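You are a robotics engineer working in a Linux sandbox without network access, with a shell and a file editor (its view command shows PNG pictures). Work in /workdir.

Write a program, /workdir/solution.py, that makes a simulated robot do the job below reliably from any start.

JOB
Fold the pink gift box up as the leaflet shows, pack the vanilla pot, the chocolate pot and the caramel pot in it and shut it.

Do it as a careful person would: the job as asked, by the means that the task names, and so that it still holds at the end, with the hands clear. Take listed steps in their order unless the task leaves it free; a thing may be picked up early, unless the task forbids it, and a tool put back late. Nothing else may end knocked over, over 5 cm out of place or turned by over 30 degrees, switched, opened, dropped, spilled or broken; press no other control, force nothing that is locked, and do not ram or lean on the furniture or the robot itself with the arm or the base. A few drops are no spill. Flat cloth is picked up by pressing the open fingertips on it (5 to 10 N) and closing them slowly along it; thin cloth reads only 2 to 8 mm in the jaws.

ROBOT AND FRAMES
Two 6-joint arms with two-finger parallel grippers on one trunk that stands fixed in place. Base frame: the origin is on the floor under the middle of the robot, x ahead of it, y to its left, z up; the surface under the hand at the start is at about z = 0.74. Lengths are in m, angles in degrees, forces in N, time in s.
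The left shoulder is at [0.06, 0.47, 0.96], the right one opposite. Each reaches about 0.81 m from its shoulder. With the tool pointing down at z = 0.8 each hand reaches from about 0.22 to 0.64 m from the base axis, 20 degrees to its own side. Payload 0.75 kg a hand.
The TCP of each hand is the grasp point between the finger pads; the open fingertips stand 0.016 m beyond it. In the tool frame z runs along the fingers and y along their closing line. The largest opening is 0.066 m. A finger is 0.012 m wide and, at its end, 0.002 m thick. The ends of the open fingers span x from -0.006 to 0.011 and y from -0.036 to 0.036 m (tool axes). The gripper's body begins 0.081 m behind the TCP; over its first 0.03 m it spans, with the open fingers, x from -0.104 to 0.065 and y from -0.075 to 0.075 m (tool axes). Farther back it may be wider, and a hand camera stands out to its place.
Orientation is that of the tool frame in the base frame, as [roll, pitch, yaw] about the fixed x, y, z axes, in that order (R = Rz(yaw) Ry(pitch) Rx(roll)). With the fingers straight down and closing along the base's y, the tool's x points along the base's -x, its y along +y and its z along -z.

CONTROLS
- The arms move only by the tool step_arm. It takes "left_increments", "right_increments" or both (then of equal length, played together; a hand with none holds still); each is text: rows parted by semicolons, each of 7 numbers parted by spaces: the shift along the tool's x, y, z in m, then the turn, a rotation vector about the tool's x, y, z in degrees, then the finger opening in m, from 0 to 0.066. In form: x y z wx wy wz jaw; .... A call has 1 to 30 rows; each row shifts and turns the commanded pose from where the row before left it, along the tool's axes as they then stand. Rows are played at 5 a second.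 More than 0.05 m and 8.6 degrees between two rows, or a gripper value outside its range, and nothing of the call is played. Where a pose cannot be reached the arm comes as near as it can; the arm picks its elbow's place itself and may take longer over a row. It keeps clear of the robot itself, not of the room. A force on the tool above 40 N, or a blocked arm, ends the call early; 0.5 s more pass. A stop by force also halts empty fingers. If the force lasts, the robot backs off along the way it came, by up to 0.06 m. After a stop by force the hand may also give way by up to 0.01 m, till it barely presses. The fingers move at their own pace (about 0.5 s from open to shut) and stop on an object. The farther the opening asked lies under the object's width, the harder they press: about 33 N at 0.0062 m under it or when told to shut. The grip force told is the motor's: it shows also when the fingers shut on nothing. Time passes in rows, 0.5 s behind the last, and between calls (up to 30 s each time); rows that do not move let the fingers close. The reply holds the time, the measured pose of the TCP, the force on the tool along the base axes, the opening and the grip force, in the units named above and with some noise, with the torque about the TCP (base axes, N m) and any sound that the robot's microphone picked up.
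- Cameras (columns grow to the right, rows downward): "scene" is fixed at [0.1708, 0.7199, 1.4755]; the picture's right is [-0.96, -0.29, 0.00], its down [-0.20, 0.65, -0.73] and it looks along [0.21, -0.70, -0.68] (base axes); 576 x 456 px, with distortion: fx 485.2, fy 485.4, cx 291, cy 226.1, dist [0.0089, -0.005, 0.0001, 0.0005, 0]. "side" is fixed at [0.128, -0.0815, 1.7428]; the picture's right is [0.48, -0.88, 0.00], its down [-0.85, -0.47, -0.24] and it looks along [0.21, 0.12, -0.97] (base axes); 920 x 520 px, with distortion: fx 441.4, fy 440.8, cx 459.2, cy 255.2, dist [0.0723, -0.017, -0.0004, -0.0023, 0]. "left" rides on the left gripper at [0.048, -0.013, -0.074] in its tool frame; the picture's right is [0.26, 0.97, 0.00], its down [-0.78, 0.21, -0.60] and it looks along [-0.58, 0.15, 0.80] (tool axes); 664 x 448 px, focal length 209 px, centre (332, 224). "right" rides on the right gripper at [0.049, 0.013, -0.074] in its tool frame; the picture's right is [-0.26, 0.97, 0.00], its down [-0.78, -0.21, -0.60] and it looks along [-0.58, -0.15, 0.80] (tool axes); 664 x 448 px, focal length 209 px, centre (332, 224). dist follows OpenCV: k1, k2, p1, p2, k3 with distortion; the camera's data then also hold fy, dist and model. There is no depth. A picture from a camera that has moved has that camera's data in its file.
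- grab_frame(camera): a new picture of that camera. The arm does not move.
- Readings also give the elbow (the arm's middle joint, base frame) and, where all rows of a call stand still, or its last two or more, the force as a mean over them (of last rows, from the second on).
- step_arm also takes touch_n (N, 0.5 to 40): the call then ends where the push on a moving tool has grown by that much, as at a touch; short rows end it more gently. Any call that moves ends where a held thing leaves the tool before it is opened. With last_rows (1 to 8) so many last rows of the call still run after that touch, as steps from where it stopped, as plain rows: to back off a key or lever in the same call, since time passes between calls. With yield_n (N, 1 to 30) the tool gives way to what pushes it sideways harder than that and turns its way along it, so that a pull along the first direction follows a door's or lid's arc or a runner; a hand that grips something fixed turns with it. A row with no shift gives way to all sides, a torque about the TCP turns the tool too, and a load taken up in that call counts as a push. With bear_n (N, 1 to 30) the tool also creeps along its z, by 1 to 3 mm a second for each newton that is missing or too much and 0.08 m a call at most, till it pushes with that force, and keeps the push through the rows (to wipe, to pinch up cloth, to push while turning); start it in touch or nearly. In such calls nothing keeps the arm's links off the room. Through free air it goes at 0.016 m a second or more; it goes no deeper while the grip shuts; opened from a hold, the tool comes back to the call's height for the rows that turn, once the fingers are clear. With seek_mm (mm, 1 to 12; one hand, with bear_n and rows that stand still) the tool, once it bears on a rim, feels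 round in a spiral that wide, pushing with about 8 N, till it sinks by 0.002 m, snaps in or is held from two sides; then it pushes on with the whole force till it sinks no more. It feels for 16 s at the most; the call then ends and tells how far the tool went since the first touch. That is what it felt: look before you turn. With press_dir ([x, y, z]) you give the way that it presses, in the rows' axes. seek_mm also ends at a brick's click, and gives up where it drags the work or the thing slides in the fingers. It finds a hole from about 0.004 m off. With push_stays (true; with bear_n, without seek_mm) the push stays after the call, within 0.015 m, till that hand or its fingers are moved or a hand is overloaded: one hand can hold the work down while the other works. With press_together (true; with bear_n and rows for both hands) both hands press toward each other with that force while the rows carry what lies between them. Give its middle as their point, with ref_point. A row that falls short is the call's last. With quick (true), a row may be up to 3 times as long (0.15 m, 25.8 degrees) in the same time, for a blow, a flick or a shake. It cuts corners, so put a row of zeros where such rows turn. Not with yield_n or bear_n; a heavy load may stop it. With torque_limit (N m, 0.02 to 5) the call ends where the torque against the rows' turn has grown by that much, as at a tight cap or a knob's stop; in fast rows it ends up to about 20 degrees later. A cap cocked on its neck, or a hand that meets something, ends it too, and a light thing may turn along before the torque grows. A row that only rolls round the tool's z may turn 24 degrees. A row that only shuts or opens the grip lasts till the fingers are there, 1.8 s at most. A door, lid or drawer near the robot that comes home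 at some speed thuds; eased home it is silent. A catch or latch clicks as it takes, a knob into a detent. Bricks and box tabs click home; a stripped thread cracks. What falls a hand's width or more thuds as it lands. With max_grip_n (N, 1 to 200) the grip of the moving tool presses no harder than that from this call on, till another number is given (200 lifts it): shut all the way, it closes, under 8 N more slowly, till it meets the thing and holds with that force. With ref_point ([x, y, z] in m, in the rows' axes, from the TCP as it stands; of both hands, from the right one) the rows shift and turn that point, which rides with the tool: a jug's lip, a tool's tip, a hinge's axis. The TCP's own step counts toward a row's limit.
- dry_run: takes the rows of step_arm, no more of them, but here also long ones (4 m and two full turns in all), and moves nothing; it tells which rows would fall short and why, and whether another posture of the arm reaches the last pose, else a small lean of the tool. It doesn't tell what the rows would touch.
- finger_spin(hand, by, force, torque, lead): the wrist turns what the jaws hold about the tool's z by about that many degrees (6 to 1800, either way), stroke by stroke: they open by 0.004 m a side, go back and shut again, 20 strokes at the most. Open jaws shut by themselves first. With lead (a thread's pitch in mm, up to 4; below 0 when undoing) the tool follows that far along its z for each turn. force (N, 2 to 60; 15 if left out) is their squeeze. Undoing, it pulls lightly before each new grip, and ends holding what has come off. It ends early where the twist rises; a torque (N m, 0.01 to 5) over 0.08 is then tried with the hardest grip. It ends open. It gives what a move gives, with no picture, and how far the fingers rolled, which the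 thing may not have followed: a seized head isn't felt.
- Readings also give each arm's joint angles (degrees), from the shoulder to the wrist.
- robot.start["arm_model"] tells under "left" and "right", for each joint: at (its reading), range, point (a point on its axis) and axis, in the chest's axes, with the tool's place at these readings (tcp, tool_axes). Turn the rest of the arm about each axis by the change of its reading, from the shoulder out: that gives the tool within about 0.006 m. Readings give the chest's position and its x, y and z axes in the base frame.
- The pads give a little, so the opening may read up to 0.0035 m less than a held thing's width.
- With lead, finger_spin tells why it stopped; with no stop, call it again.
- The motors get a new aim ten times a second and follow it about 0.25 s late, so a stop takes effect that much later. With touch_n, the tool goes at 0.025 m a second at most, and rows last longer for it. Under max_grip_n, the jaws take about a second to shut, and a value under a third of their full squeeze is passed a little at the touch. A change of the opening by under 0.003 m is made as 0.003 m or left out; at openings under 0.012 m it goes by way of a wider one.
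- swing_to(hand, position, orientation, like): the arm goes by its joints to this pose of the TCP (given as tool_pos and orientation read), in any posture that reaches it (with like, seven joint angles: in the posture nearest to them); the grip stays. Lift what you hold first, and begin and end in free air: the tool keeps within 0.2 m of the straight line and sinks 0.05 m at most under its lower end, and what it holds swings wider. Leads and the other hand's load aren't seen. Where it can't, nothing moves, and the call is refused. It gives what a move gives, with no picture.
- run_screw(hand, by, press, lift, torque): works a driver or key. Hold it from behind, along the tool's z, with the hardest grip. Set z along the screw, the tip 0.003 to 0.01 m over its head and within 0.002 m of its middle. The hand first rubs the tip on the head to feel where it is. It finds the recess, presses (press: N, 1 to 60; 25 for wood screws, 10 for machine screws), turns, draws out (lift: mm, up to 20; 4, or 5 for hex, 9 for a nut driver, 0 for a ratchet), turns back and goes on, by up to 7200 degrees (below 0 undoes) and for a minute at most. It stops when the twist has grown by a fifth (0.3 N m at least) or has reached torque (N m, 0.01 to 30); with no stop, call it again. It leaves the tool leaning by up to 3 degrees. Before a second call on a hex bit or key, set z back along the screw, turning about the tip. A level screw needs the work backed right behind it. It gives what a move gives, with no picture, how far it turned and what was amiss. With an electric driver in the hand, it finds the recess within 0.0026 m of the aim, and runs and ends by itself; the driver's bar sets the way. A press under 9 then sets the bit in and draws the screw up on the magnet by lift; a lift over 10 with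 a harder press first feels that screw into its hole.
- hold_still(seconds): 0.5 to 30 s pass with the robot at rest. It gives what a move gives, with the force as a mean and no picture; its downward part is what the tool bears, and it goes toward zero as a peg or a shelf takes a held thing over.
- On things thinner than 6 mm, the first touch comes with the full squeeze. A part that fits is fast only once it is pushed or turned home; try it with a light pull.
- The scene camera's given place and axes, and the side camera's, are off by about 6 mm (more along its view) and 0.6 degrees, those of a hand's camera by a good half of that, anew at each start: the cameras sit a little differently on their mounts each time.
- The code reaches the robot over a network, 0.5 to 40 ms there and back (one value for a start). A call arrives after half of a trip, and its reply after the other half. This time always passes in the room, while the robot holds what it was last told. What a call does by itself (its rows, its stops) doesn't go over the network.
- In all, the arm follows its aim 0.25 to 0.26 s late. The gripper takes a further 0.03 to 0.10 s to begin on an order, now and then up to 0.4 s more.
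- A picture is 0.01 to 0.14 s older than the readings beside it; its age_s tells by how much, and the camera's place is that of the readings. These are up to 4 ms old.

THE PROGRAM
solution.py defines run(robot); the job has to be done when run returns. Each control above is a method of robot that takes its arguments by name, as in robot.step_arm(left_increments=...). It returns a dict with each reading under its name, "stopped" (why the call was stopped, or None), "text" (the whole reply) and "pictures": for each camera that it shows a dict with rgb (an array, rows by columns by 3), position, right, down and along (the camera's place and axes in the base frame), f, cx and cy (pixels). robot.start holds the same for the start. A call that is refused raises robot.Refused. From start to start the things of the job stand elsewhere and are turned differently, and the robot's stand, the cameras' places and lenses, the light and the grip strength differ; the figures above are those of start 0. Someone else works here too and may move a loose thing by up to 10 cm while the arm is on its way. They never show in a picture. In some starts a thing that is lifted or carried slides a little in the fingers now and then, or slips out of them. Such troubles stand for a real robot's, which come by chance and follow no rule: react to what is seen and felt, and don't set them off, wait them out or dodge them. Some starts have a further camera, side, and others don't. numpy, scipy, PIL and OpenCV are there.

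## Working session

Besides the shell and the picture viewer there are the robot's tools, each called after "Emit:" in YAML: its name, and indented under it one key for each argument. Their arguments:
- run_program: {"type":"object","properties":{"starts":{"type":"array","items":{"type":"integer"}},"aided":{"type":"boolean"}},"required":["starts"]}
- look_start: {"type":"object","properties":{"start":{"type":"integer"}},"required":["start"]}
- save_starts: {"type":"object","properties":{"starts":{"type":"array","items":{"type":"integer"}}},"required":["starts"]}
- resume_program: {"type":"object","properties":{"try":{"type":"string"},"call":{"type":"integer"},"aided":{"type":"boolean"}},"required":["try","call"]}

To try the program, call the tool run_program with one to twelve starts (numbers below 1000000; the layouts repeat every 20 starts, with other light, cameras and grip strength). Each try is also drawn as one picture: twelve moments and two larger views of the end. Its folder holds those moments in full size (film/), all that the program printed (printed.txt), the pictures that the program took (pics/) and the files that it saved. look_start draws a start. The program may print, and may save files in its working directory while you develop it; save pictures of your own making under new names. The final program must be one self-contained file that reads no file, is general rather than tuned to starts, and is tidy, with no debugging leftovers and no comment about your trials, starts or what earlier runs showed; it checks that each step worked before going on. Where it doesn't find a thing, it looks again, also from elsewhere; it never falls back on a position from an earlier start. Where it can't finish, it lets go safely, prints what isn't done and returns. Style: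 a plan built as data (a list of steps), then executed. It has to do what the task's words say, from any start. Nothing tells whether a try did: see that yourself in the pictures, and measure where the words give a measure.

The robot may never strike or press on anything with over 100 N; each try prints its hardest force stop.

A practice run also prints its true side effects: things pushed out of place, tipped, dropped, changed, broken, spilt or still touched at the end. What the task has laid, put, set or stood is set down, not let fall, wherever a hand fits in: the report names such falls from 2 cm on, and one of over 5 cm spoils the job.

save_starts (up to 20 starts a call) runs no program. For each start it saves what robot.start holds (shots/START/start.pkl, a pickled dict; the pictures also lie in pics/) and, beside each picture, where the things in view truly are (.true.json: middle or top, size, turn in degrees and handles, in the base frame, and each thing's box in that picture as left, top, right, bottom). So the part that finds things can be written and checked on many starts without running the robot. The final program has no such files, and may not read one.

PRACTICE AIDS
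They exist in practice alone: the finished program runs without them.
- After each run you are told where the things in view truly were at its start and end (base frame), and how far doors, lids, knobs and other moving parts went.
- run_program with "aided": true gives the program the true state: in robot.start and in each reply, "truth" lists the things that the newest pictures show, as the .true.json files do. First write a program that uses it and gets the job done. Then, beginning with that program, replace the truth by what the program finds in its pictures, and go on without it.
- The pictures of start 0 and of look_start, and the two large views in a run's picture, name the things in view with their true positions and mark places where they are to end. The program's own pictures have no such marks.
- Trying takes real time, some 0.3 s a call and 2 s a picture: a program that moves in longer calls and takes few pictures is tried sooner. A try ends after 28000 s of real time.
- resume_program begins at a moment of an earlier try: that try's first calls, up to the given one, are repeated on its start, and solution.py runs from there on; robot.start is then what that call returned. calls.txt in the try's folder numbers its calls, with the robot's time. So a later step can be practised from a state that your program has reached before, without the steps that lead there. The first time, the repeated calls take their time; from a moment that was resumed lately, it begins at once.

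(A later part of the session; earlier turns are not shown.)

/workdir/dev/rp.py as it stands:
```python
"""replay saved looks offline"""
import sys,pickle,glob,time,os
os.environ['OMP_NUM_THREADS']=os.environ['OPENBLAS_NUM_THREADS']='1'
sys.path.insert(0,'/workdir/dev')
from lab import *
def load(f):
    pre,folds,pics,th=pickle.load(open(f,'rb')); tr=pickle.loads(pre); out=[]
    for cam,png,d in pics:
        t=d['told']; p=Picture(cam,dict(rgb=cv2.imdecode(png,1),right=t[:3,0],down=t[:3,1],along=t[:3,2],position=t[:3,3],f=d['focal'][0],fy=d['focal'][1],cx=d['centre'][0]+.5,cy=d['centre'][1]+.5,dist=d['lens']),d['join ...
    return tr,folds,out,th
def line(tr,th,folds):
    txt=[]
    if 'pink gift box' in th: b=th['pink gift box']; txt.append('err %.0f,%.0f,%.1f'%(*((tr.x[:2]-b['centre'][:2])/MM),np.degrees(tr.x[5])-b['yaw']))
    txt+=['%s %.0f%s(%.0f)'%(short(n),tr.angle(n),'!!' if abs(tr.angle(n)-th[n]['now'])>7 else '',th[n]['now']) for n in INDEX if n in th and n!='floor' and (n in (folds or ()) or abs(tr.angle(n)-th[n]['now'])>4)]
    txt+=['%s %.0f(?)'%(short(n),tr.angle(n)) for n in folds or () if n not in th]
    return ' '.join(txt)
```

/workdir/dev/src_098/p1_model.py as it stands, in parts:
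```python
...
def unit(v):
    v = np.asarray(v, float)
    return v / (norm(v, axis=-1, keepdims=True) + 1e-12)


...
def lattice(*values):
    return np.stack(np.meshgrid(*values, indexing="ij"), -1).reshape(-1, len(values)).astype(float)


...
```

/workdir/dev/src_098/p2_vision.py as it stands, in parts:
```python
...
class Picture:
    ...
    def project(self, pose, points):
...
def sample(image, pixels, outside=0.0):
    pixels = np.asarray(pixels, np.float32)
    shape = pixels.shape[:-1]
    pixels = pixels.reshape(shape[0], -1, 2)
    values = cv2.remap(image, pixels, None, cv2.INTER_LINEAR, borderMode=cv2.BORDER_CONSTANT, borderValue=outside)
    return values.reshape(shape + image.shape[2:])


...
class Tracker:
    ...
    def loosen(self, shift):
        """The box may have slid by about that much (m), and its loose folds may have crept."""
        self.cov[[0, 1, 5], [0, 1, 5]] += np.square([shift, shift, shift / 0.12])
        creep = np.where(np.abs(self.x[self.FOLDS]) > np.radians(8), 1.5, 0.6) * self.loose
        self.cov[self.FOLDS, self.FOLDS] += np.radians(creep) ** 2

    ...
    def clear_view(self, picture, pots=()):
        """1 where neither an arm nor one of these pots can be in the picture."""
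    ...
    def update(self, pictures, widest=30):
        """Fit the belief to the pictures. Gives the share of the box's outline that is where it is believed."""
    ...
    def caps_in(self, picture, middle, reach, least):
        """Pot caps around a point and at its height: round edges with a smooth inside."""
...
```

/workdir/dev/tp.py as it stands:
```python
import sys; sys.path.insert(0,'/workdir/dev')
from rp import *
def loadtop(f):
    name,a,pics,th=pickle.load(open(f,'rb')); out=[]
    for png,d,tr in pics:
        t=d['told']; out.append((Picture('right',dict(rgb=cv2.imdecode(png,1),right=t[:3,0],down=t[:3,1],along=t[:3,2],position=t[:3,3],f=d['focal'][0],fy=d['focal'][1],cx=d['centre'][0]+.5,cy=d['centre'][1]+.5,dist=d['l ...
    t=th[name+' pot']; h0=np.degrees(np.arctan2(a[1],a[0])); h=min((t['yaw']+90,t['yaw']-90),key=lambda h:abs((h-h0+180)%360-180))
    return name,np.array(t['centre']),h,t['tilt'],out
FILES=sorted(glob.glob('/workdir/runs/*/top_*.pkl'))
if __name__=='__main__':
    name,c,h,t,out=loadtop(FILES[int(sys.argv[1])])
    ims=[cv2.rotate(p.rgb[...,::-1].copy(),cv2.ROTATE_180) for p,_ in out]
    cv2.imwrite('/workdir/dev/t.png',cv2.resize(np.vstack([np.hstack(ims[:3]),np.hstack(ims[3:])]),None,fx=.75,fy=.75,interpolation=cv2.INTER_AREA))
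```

View /workdir/dev/t.png

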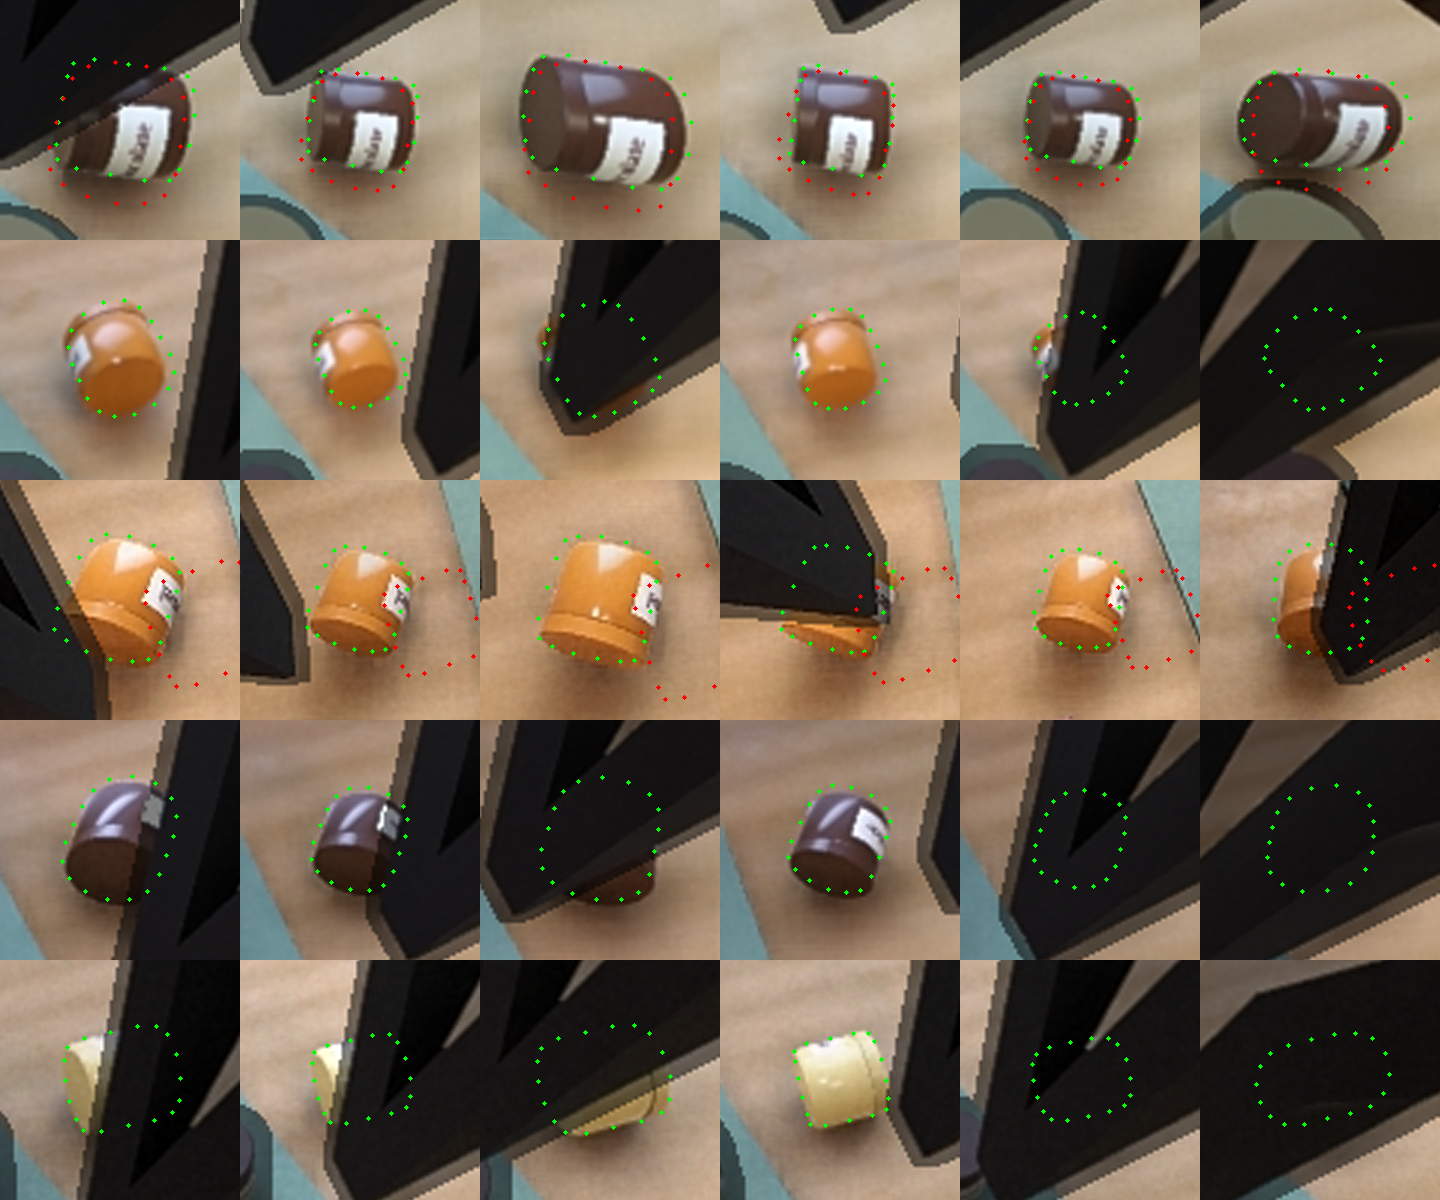

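```bash
cd /workdir && cat > dev/tp2.py <<'EOF'
from tp import *
from multiprocessing import Pool
ARC=np.arange(10,180,20)
# points (side, near, end) on the outline, and the way along it
OUTLINE=np.array([(cos(a)*22.5,-e*sin(a)*22.5,e*21.5) for e in(-1,1) for a in ARC[1:-1]]+[(s*24,0,h) for s in(-1,1) for h in(-15,-5,5,15)])*MM
TANGENT=np.array([(-sin(a),-e*cos(a),0) for e in(-1,1) for a in ARC[1:-1]]+[(0,0,1)]*8)*MM
EPS=float(os.environ.get('EPS',.02))
def field(p,blur):
    down,right=np.gradient(p.colour,axis=(0,1)); power=(down**2+right**2).sum(2)
    e=((right+1j*down)**2).sum(2)/(power+EPS**2)*p.clear
    return cv2.GaussianBlur(np.dstack([e.real,e.imag]).astype(np.float32),(0,0),blur)
def evidence(p,eye,fld,middles,axes):
    sight=unit(eye[:3,3]-middles); along=(sight*axes).sum(1,keepdims=True); near=unit(sight-along*axes)
    B=np.stack([np.cross(axes,near),near,np.sign(along)*axes],1)
    px,nx=(p.project(eye,middles[:,None]+o@B)[0] for o in(OUTLINE,OUTLINE+TANGENT))
    t=unit(nx-px)@(1,1j); e=sample(fld,px)@(1,1j)
    return -(e*np.conj(t*t)).real
def search(views,colour):
    c=lattice(np.arange(.2,.6,.005),np.arange(-.36,.0,.005),[TABLE_Z+POT_RADIUS+.005],range(0,180,20))
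    def score(c,blur):
        F=[field(p,blur) for p,_ in views]
        return np.concatenate([sum(np.maximum(evidence(p,e,f,k[:,:3],np.c_[cos(k[:,3]),sin(k[:,3]),0*k[:,3]]).mean(1),0)**2 for (p,e),f in zip(views,F)) for k in np.array_split(c,len(c)//20000+1)])**.5
    s=score(c,2.); res=[]
    for _ in range(5):
        best=c[s.argmax()]; s[norm(c[:,:2]-best[:2],axis=1)<.02]=-9
        for step,blur in((2.,1.2),(1.,.7)):
            k=best+lattice(*[range(-2,3)]*3,range(-3,4))*(step*MM*1.3,step*MM*1.3,step*MM*1.3,step*3); f=score(k,blur); best=k[f.argmax()]
        res.append((f.max(),best))
    res.sort(key=lambda r:-r[0]); return [res[0]]+[r for r in res if norm(r[1][:2]-res[0][1][:2])>.03]+[(0,0)]
def one(f):
    name,c,h,t,out=loadtop(f); col=np.zeros(3); views=[]
    for p,tr in out:
        p.clear=tr.clear_view(p,[q for n,q in tr.pots.items() if n!=name]); views.append((p,tr.eye(p)))
    t0=time.time(); res=search(views,col); s,b=res[0]
    pickle.dump((b,col),open(f+'.fit','wb'))
    return '%s %-9s t%3d s=%.2f 2nd=%.2f err %s head %.0f  %.0fs'%(f[-17:-4],name,t,s,res[1][0],np.round((b[:3]-c)/MM),(b[3]-h+90)%180-90,time.time()-t0)
if __name__=='__main__':
    with Pool() as p:
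        for r in p.imap(one,FILES): print(r)
EOF
cd dev && time python3 tp2.py
cat > t7.py <<'EOF'
from rp import *
for d in sorted(glob.glob('/workdir/runs/09[4689]_*')):
    f=sorted(glob.glob(d+'/look_*.pkl'))
    if not f: continue
    tr,_,pics,th=load(f[0]); tr.loosen(2*MM); tr.update(pics); out=[]
    for n in ('chocolate','caramel','vanilla'):
        if n+' pot' not in th: continue
        c=np.array(th[n+' pot']['centre'])+.0215*W; cs=tr.caps_in(pics[0],c,.012,.3); k=max(cs,key=lambda c:c.score).colour if cs else np.zeros(3)
        out.append(k[0]-k[1])
    print(d[-11:],np.round(np.diff(out),2).tolist(),end='; ')
EOF
python3 t7.py
```

```text
start22/top_0 chocolate t 89 s=1.90 2nd=0.94 err [ 0.  1. -2.] head 1  6s
start22/top_1 caramel   t 89 s=1.86 2nd=1.00 err [ 1. -1. -3.] head -1  6s
start22/top_2 vanilla   t 89 s=1.18 2nd=1.02 err [-0.  0. -2.] head 3  6s
start23/top_0 caramel   t 89 s=1.25 2nd=0.97 err [1. 4. 2.] head -4  6s
start23/top_1 vanilla   t 89 s=1.53 2nd=1.00 err [0. 0. 2.] head 89  6s
start23/top_2 chocolate t 89 s=1.42 2nd=1.00 err [2. 3. 3.] head 1  5s
start25/top_0 chocolate t  0 s=1.04 2nd=0.92 err [-1. -5. -4.] head 45  5s
start25/top_1 vanilla   t 89 s=1.92 2nd=0.96 err [-4. -1.  2.] head -3  5s
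start25/top_2 caramel   t 89 s=1.50 2nd=0.96 err [-5. -3.  3.] head -7  5s
start27/top_0 caramel   t 89 s=1.93 2nd=1.03 err [5. 0. 0.] head 1  5s
start27/top_1 chocolate t 89 s=1.80 2nd=0.95 err [ 5.  1. -1.] head -2  5s
start27/top_2 vanilla   t 91 s=1.71 2nd=1.03 err [ 6.  0. -2.] head -90  6s
start29/top_0 caramel   t 89 s=1.85 2nd=0.95 err [-4. -2.  0.] head -3  5s
start29/top_1 vanilla   t 89 s=0.98 2nd=0.94 err [-120.  236.   -2.] head -36  5s
start29/top_2 chocolate t 89 s=2.09 2nd=0.94 err [-1. -1. -2.] head -1  5s
start31/top_0 caramel   t 89 s=1.76 2nd=0.95 err [-4. -0.  1.] head -1  5s
start31/top_1 chocolate t 89 s=1.14 2nd=0.95 err [-5.  2.  2.] head 4  5s
start31/top_2 vanilla   t 89 s=2.01 2nd=0.96 err [-4.  2.  2.] head 2  5s
start33/top_0 vanilla   t 89 s=1.02 2nd=0.95 err [-151.  104.   -1.] head 18  5s
start33/top_1 caramel   t 89 s=1.99 2nd=1.04 err [2. 0. 0.] head -4  5s
start33/top_2 chocolate t 89 s=2.01 2nd=1.04 err [ 1. -1.  0.] head 0  5s
start36/top_0 vanilla   t 89 s=1.28 2nd=1.00 err [-4. -3. -1.] head -2  5s
start36/top_1 caramel   t104 s=1.26 2nd=1.00 err [-6. -5. -7.] head 62  5s
start36/top_2 chocolate t 89 s=1.13 2nd=0.98 err [-11.   6.   5.] head 76  5s
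094_start10 [0.44999998807907104, 0.8299999833106995]; 094_start11 [0.550000011920929, 0.3499999940395355]; 094_start12 [0.38999998569488525, 0.30000001192092896]; 094_start13 [0.14000000059604645, 0.3499999940395355]; 094_start14 [0.5799999833106995, 0.4399999976158142]; 094_start15 [0.6499999761581421, 0.7200000286102295]; 094_start16 [0.4099999964237213, 0.5099999904632568]; 094_start17 [-4.36, 5.53]; 094_start18 [0.1599999964237213, 0.38999998569488525]; 094_start19 [0.41999998688697815, 0.8500000238418579]; /094_start8 [0.6200000047683716, 0.5199999809265137]; /094_start9 [0.27000001072883606, 0.25999999046325684]; 096_start22 [0.2199999988079071, 0.33000001311302185]; 096_start23 [0.33000001311302185, 0.3199999928474426]; 096_start24 [0.3700000047683716, 0.75]; 096_start25 [0.8299999833106995, 0.23000000417232513]; 096_start26 [0.3499999940395355, 0.33000001311302185]; 096_start27 [0.46000000834465027, 0.5]; 096_start28 [0.5600000023841858, 0.2199999988079071]; 096_start29 [0.33000001311302185, 0.25]; 096_start30 [0.3199999928474426, 0.46000000834465027]; 096_start31 [0.6100000143051147, 0.6899999976158142]; 096_start32 [0.4399999976158142, 0.4300000071525574]; 096_start33 [0.10999999940395355, 0.3199999928474426]; 098_start34 [0.30000001192092896, 0.33000001311302185]; 098_start35 [0.6700000166893005, 0.5099999904632568]; 098_start36 [0.800000011920929, 0.17000000178813934]; 098_start37 [0.49, -4.78]; 098_start38 [0.6899999976158142, 0.33000001311302185]; 098_start39 [0.4300000071525574, 0.8100000023841858]; 098_start40 [0.5299999713897705, 0.75]; 098_start41 [0.6100000143051147, 0.5099999904632568]; 098_start42 [0.5099999904632568, 0.6800000071525574]; 098_start43 [0.20999999344348907, 0.550000011920929]; 098_start44 [0.3199999928474426, 0.3100000023841858]; 098_start45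 [0.4000000059604645, 0.7300000190734863]; 099_start22 [0.2199999988079071, 0.33000001311302185]; 099_start23 [0.33000001311302185, 0.3199999928474426]; 099_start25 [0.8299999833106995, 0.23000000417232513]; 099_start27 [0.46000000834465027, 0.5]; 099_start29 [0.33000001311302185, 0.25]; 099_start31 [0.6100000143051147, 0.6899999976158142]; 099_start33 [0.10999999940395355, 0.3199999928474426]; 099_start36 [0.800000011920929, 0.17000000178813934]; 
real	1m5.393s
user	1m56.171s
sys	0m10.530s
```

```bash
cd /workdir && cat > dev/tp2.py <<'EOF'
from tp import *
from multiprocessing import Pool
def pot_edges(step):
    arc, side = np.arange(30, 151, 20) + step, np.arange(-15, 16, 10) + step
    rings = [(22.5, 1, 21.5, 0), (21.5, 1, -21.5, 0), (22.5, -1, 0, 21.5), (24, 1, 14.5, 0), (24.5, 1, 4.5, 0)]
    return np.array([(r, 0, h, 0) for r in (-24, 24) for h in side]+[(r * cos(a), half * r * sin(a), h, e) for r, half, h, e in rings for a in arc]) * MM
OUTLINE,NEXT=pot_edges(0),pot_edges(1)
EPS=float(os.environ.get('EPS',.02))
def field(p,blur):
    down,right=np.gradient(p.colour,axis=(0,1)); power=(down**2+right**2).sum(2)
    e=((right+1j*down)**2).sum(2)/(power+EPS**2)*p.clear
    return cv2.GaussianBlur(np.dstack([e.real,e.imag]).astype(np.float32),(0,0),blur)
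def basis(eye,middles,axes):
    sight=unit(eye[:3,3]-middles); along=(sight*axes).sum(1,keepdims=True); near=unit(sight-along*axes)
    return np.stack([np.cross(axes,near),near,axes,np.sign(along)*axes],1)
def evidence(p,eye,fld,middles,axes):
    B=basis(eye,middles,axes)
    px,nx=(p.project(eye,middles[:,None]+o@B)[0] for o in(OUTLINE,NEXT))
    t=unit(nx-px)@(1,1j); e=sample(fld,px)@(1,1j)
    return -(e*np.conj(t*t)).real
def score(views,c,blur):
    F=[field(p,blur) for p,_ in views]
    return np.concatenate([sum(np.maximum(evidence(p,e,f,k[:,:3],np.c_[cos(k[:,3]),sin(k[:,3]),0*k[:,3]]).mean(1),0)**2 for (p,e),f in zip(views,F)) for k in np.array_split(c,len(c)//20000+1)])**.5
def search(views,colour):
    c=lattice(np.arange(.2,.6,.005),np.arange(-.36,.0,.005),[TABLE_Z+POT_RADIUS+.005],range(0,180,20))
    s=score(views,c,2.); res=[]
    for _ in range(4):
        first=c[s.argmax()]; s[norm(c[:,:2]-first[:2],axis=1)<.02]=-9
        for spin in(0,90,180,270):
          best=first+(0,0,0,spin)
          for step,blur in((2.,1.2),(1.,.7)):
            k=best+lattice(*[range(-2,3)]*3,range(-3,4))*(step*MM*1.3,step*MM*1.3,step*MM*1.3,step*3); f=score(views,k,blur); best=k[f.argmax()]
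          res.append((f.max(),best))
    res.sort(key=lambda r:-r[0]); return res[0],[r[0] for r in res if norm(r[1][:2]-res[0][1][:2])>.03]+[0],[r[0] for r in res if cos(r[1][3]-res[0][1][3])<.7]
def one(f):
    name,c,h,t,out=loadtop(f); col=np.zeros(3); views=[]
    for p,tr in out:
        p.clear=tr.clear_view(p,[q for n,q in tr.pots.items() if n!=name]); views.append((p,tr.eye(p)))
    t0=time.time(); (s,b),far,turned=search(views,col)
    pickle.dump((b,col),open(f+'.fit','wb'))
    return '%s %-9s t%3d s=%.2f 2nd=%.2f turned=%.2f err %s head %.0f  %.0fs'%(f[-17:-4],name,t,s,far[0],turned[0],np.round((b[:3]-c)/MM),(b[3]-h+180)%360-180,time.time()-t0)
if __name__=='__main__':
    with Pool() as p:
        for r in p.imap(one,FILES): print(r)
EOF
cd dev && time python3 tp2.py
```

```text
start22/top_0 chocolate t 89 s=1.32 2nd=0.77 turned=1.18 err [ 1. -0. -2.] head -179  16s
start22/top_1 caramel   t 89 s=1.23 2nd=0.76 turned=1.12 err [-1.  0. -2.] head 179  16s
start22/top_2 vanilla   t 89 s=0.77 2nd=0.70 turned=0.68 err [-21. 143.  -2.] head -146  16s
start23/top_0 caramel   t 89 s=1.07 2nd=0.87 turned=0.90 err [-0.  4.  3.] head -4  15s
start23/top_1 vanilla   t 89 s=1.50 2nd=0.92 turned=1.26 err [0. 3. 0.] head 2  15s
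start23/top_2 chocolate t 89 s=1.13 2nd=0.93 turned=1.11 err [2. 5. 4.] head 1  15s
start25/top_0 chocolate t  0 s=0.88 2nd=0.81 turned=0.81 err [-193.   23.   -5.] head -78  14s
start25/top_1 vanilla   t 89 s=1.29 2nd=0.97 turned=0.97 err [-4. -1.  2.] head -7  14s
start25/top_2 caramel   t 89 s=0.98 2nd=0.76 turned=0.76 err [-202. -118.   -2.] head -155  15s
start27/top_0 caramel   t 89 s=1.38 2nd=0.73 turned=1.24 err [5. 0. 3.] head 1  15s
start27/top_1 chocolate t 89 s=1.01 2nd=0.83 turned=0.95 err [5. 1. 1.] head 87  16s
start27/top_2 vanilla   t 91 s=1.23 2nd=0.82 turned=1.20 err [4. 0. 2.] head 0  15s
start29/top_0 caramel   t 89 s=1.46 2nd=0.75 turned=1.42 err [-4. -3. -2.] head -3  16s
start29/top_1 vanilla   t 89 s=0.75 2nd=0.71 turned=0.71 err [-206.  117.   -2.] head 40  16s
start29/top_2 chocolate t 89 s=1.27 2nd=0.98 turned=1.24 err [-3. -3. -1.] head -1  17s
start31/top_0 caramel   t 89 s=1.08 2nd=0.80 turned=1.07 err [ -0.  -3. -10.] head -101  17s
start31/top_1 chocolate t 89 s=0.79 2nd=0.78 turned=0.78 err [-251.  114.   -2.] head -139  17s
start31/top_2 vanilla   t 89 s=1.42 2nd=0.89 turned=1.18 err [-4.  2.  2.] head 2  17s
start33/top_0 vanilla   t 89 s=0.91 2nd=0.86 turned=0.71 err [-193.   84.   -2.] head 109  18s
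start33/top_1 caramel   t 89 s=1.22 2nd=0.91 turned=1.12 err [ 1.  0. -1.] head -7  18s
start33/top_2 chocolate t 89 s=1.54 2nd=0.90 turned=1.29 err [ 1. -1.  0.] head 1  17s
start36/top_0 vanilla   t 89 s=0.94 2nd=0.92 turned=0.92 err [-76. 148.  -2.] head -125  18s
start36/top_1 caramel   t104 s=0.97 2nd=0.92 turned=0.92 err [-10.  -1.   2.] head 153  17s
start36/top_2 chocolate t 89 s=0.95 2nd=0.88 turned=0.88 err [-40.  79.  -2.] head -36  17s
real	3m18.045s
user	5m48.704s
sys	0m37.937s
```

```bash
cd /workdir; ls; ls dev src; wc -l src/*.py
```

```text
dev
pics
runs
shots
solution.py
src
start0
dev:
__pycache__
an1.py
an2.py
an3.py
an4.py
an5.py
box0.py
build.py
built.py
built_095.py
c1_model.py
c2_vision.py
c3_arm.py
cam.py
caprect.pkl
capres.pkl
caps1.py
caps2.py
caps3.py
caps4.py
caps5.py
caps5.txt
capset.pkl
dbg.py
ed1.py
ed2.py
ed3.py
fing.py
fk.py
flat.png
kin.py
lab.py
last.sh
lib0.py
lib1.py
m_scene.png
mkcaps.py
mont.py
off.py
ov.py
r1.py
r2.py
r3.py
r4.py
r5.py
reach1.py
rp.py
rt.py
s2.py
s3.py
show.py
sk.py
sm.sh
src_096
src_098
st.sh
stub.py
sub.py
t.png
t1.py
t2.png
t2.py
t3.py
t4.py
t5.py
t6.py
t7.py
test1.py
top.py
tp.py
tp2.py
tp3.py
v1.py

src:
__pycache__
p1_model.py
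p2_vision.py
p3_arm.py
p4_worker.py
p5_skills.py
p6_ends.py
p7_pots.py
p8_lid.py
p9_plan.py
  279 src/p1_model.py
  422 src/p2_vision.py
  192 src/p3_arm.py
  239 src/p4_worker.py
  243 src/p5_skills.py
  160 src/p6_ends.py
  167 src/p7_pots.py
  160 src/p8_lid.py
   76 src/p9_plan.py
 1938 total
```

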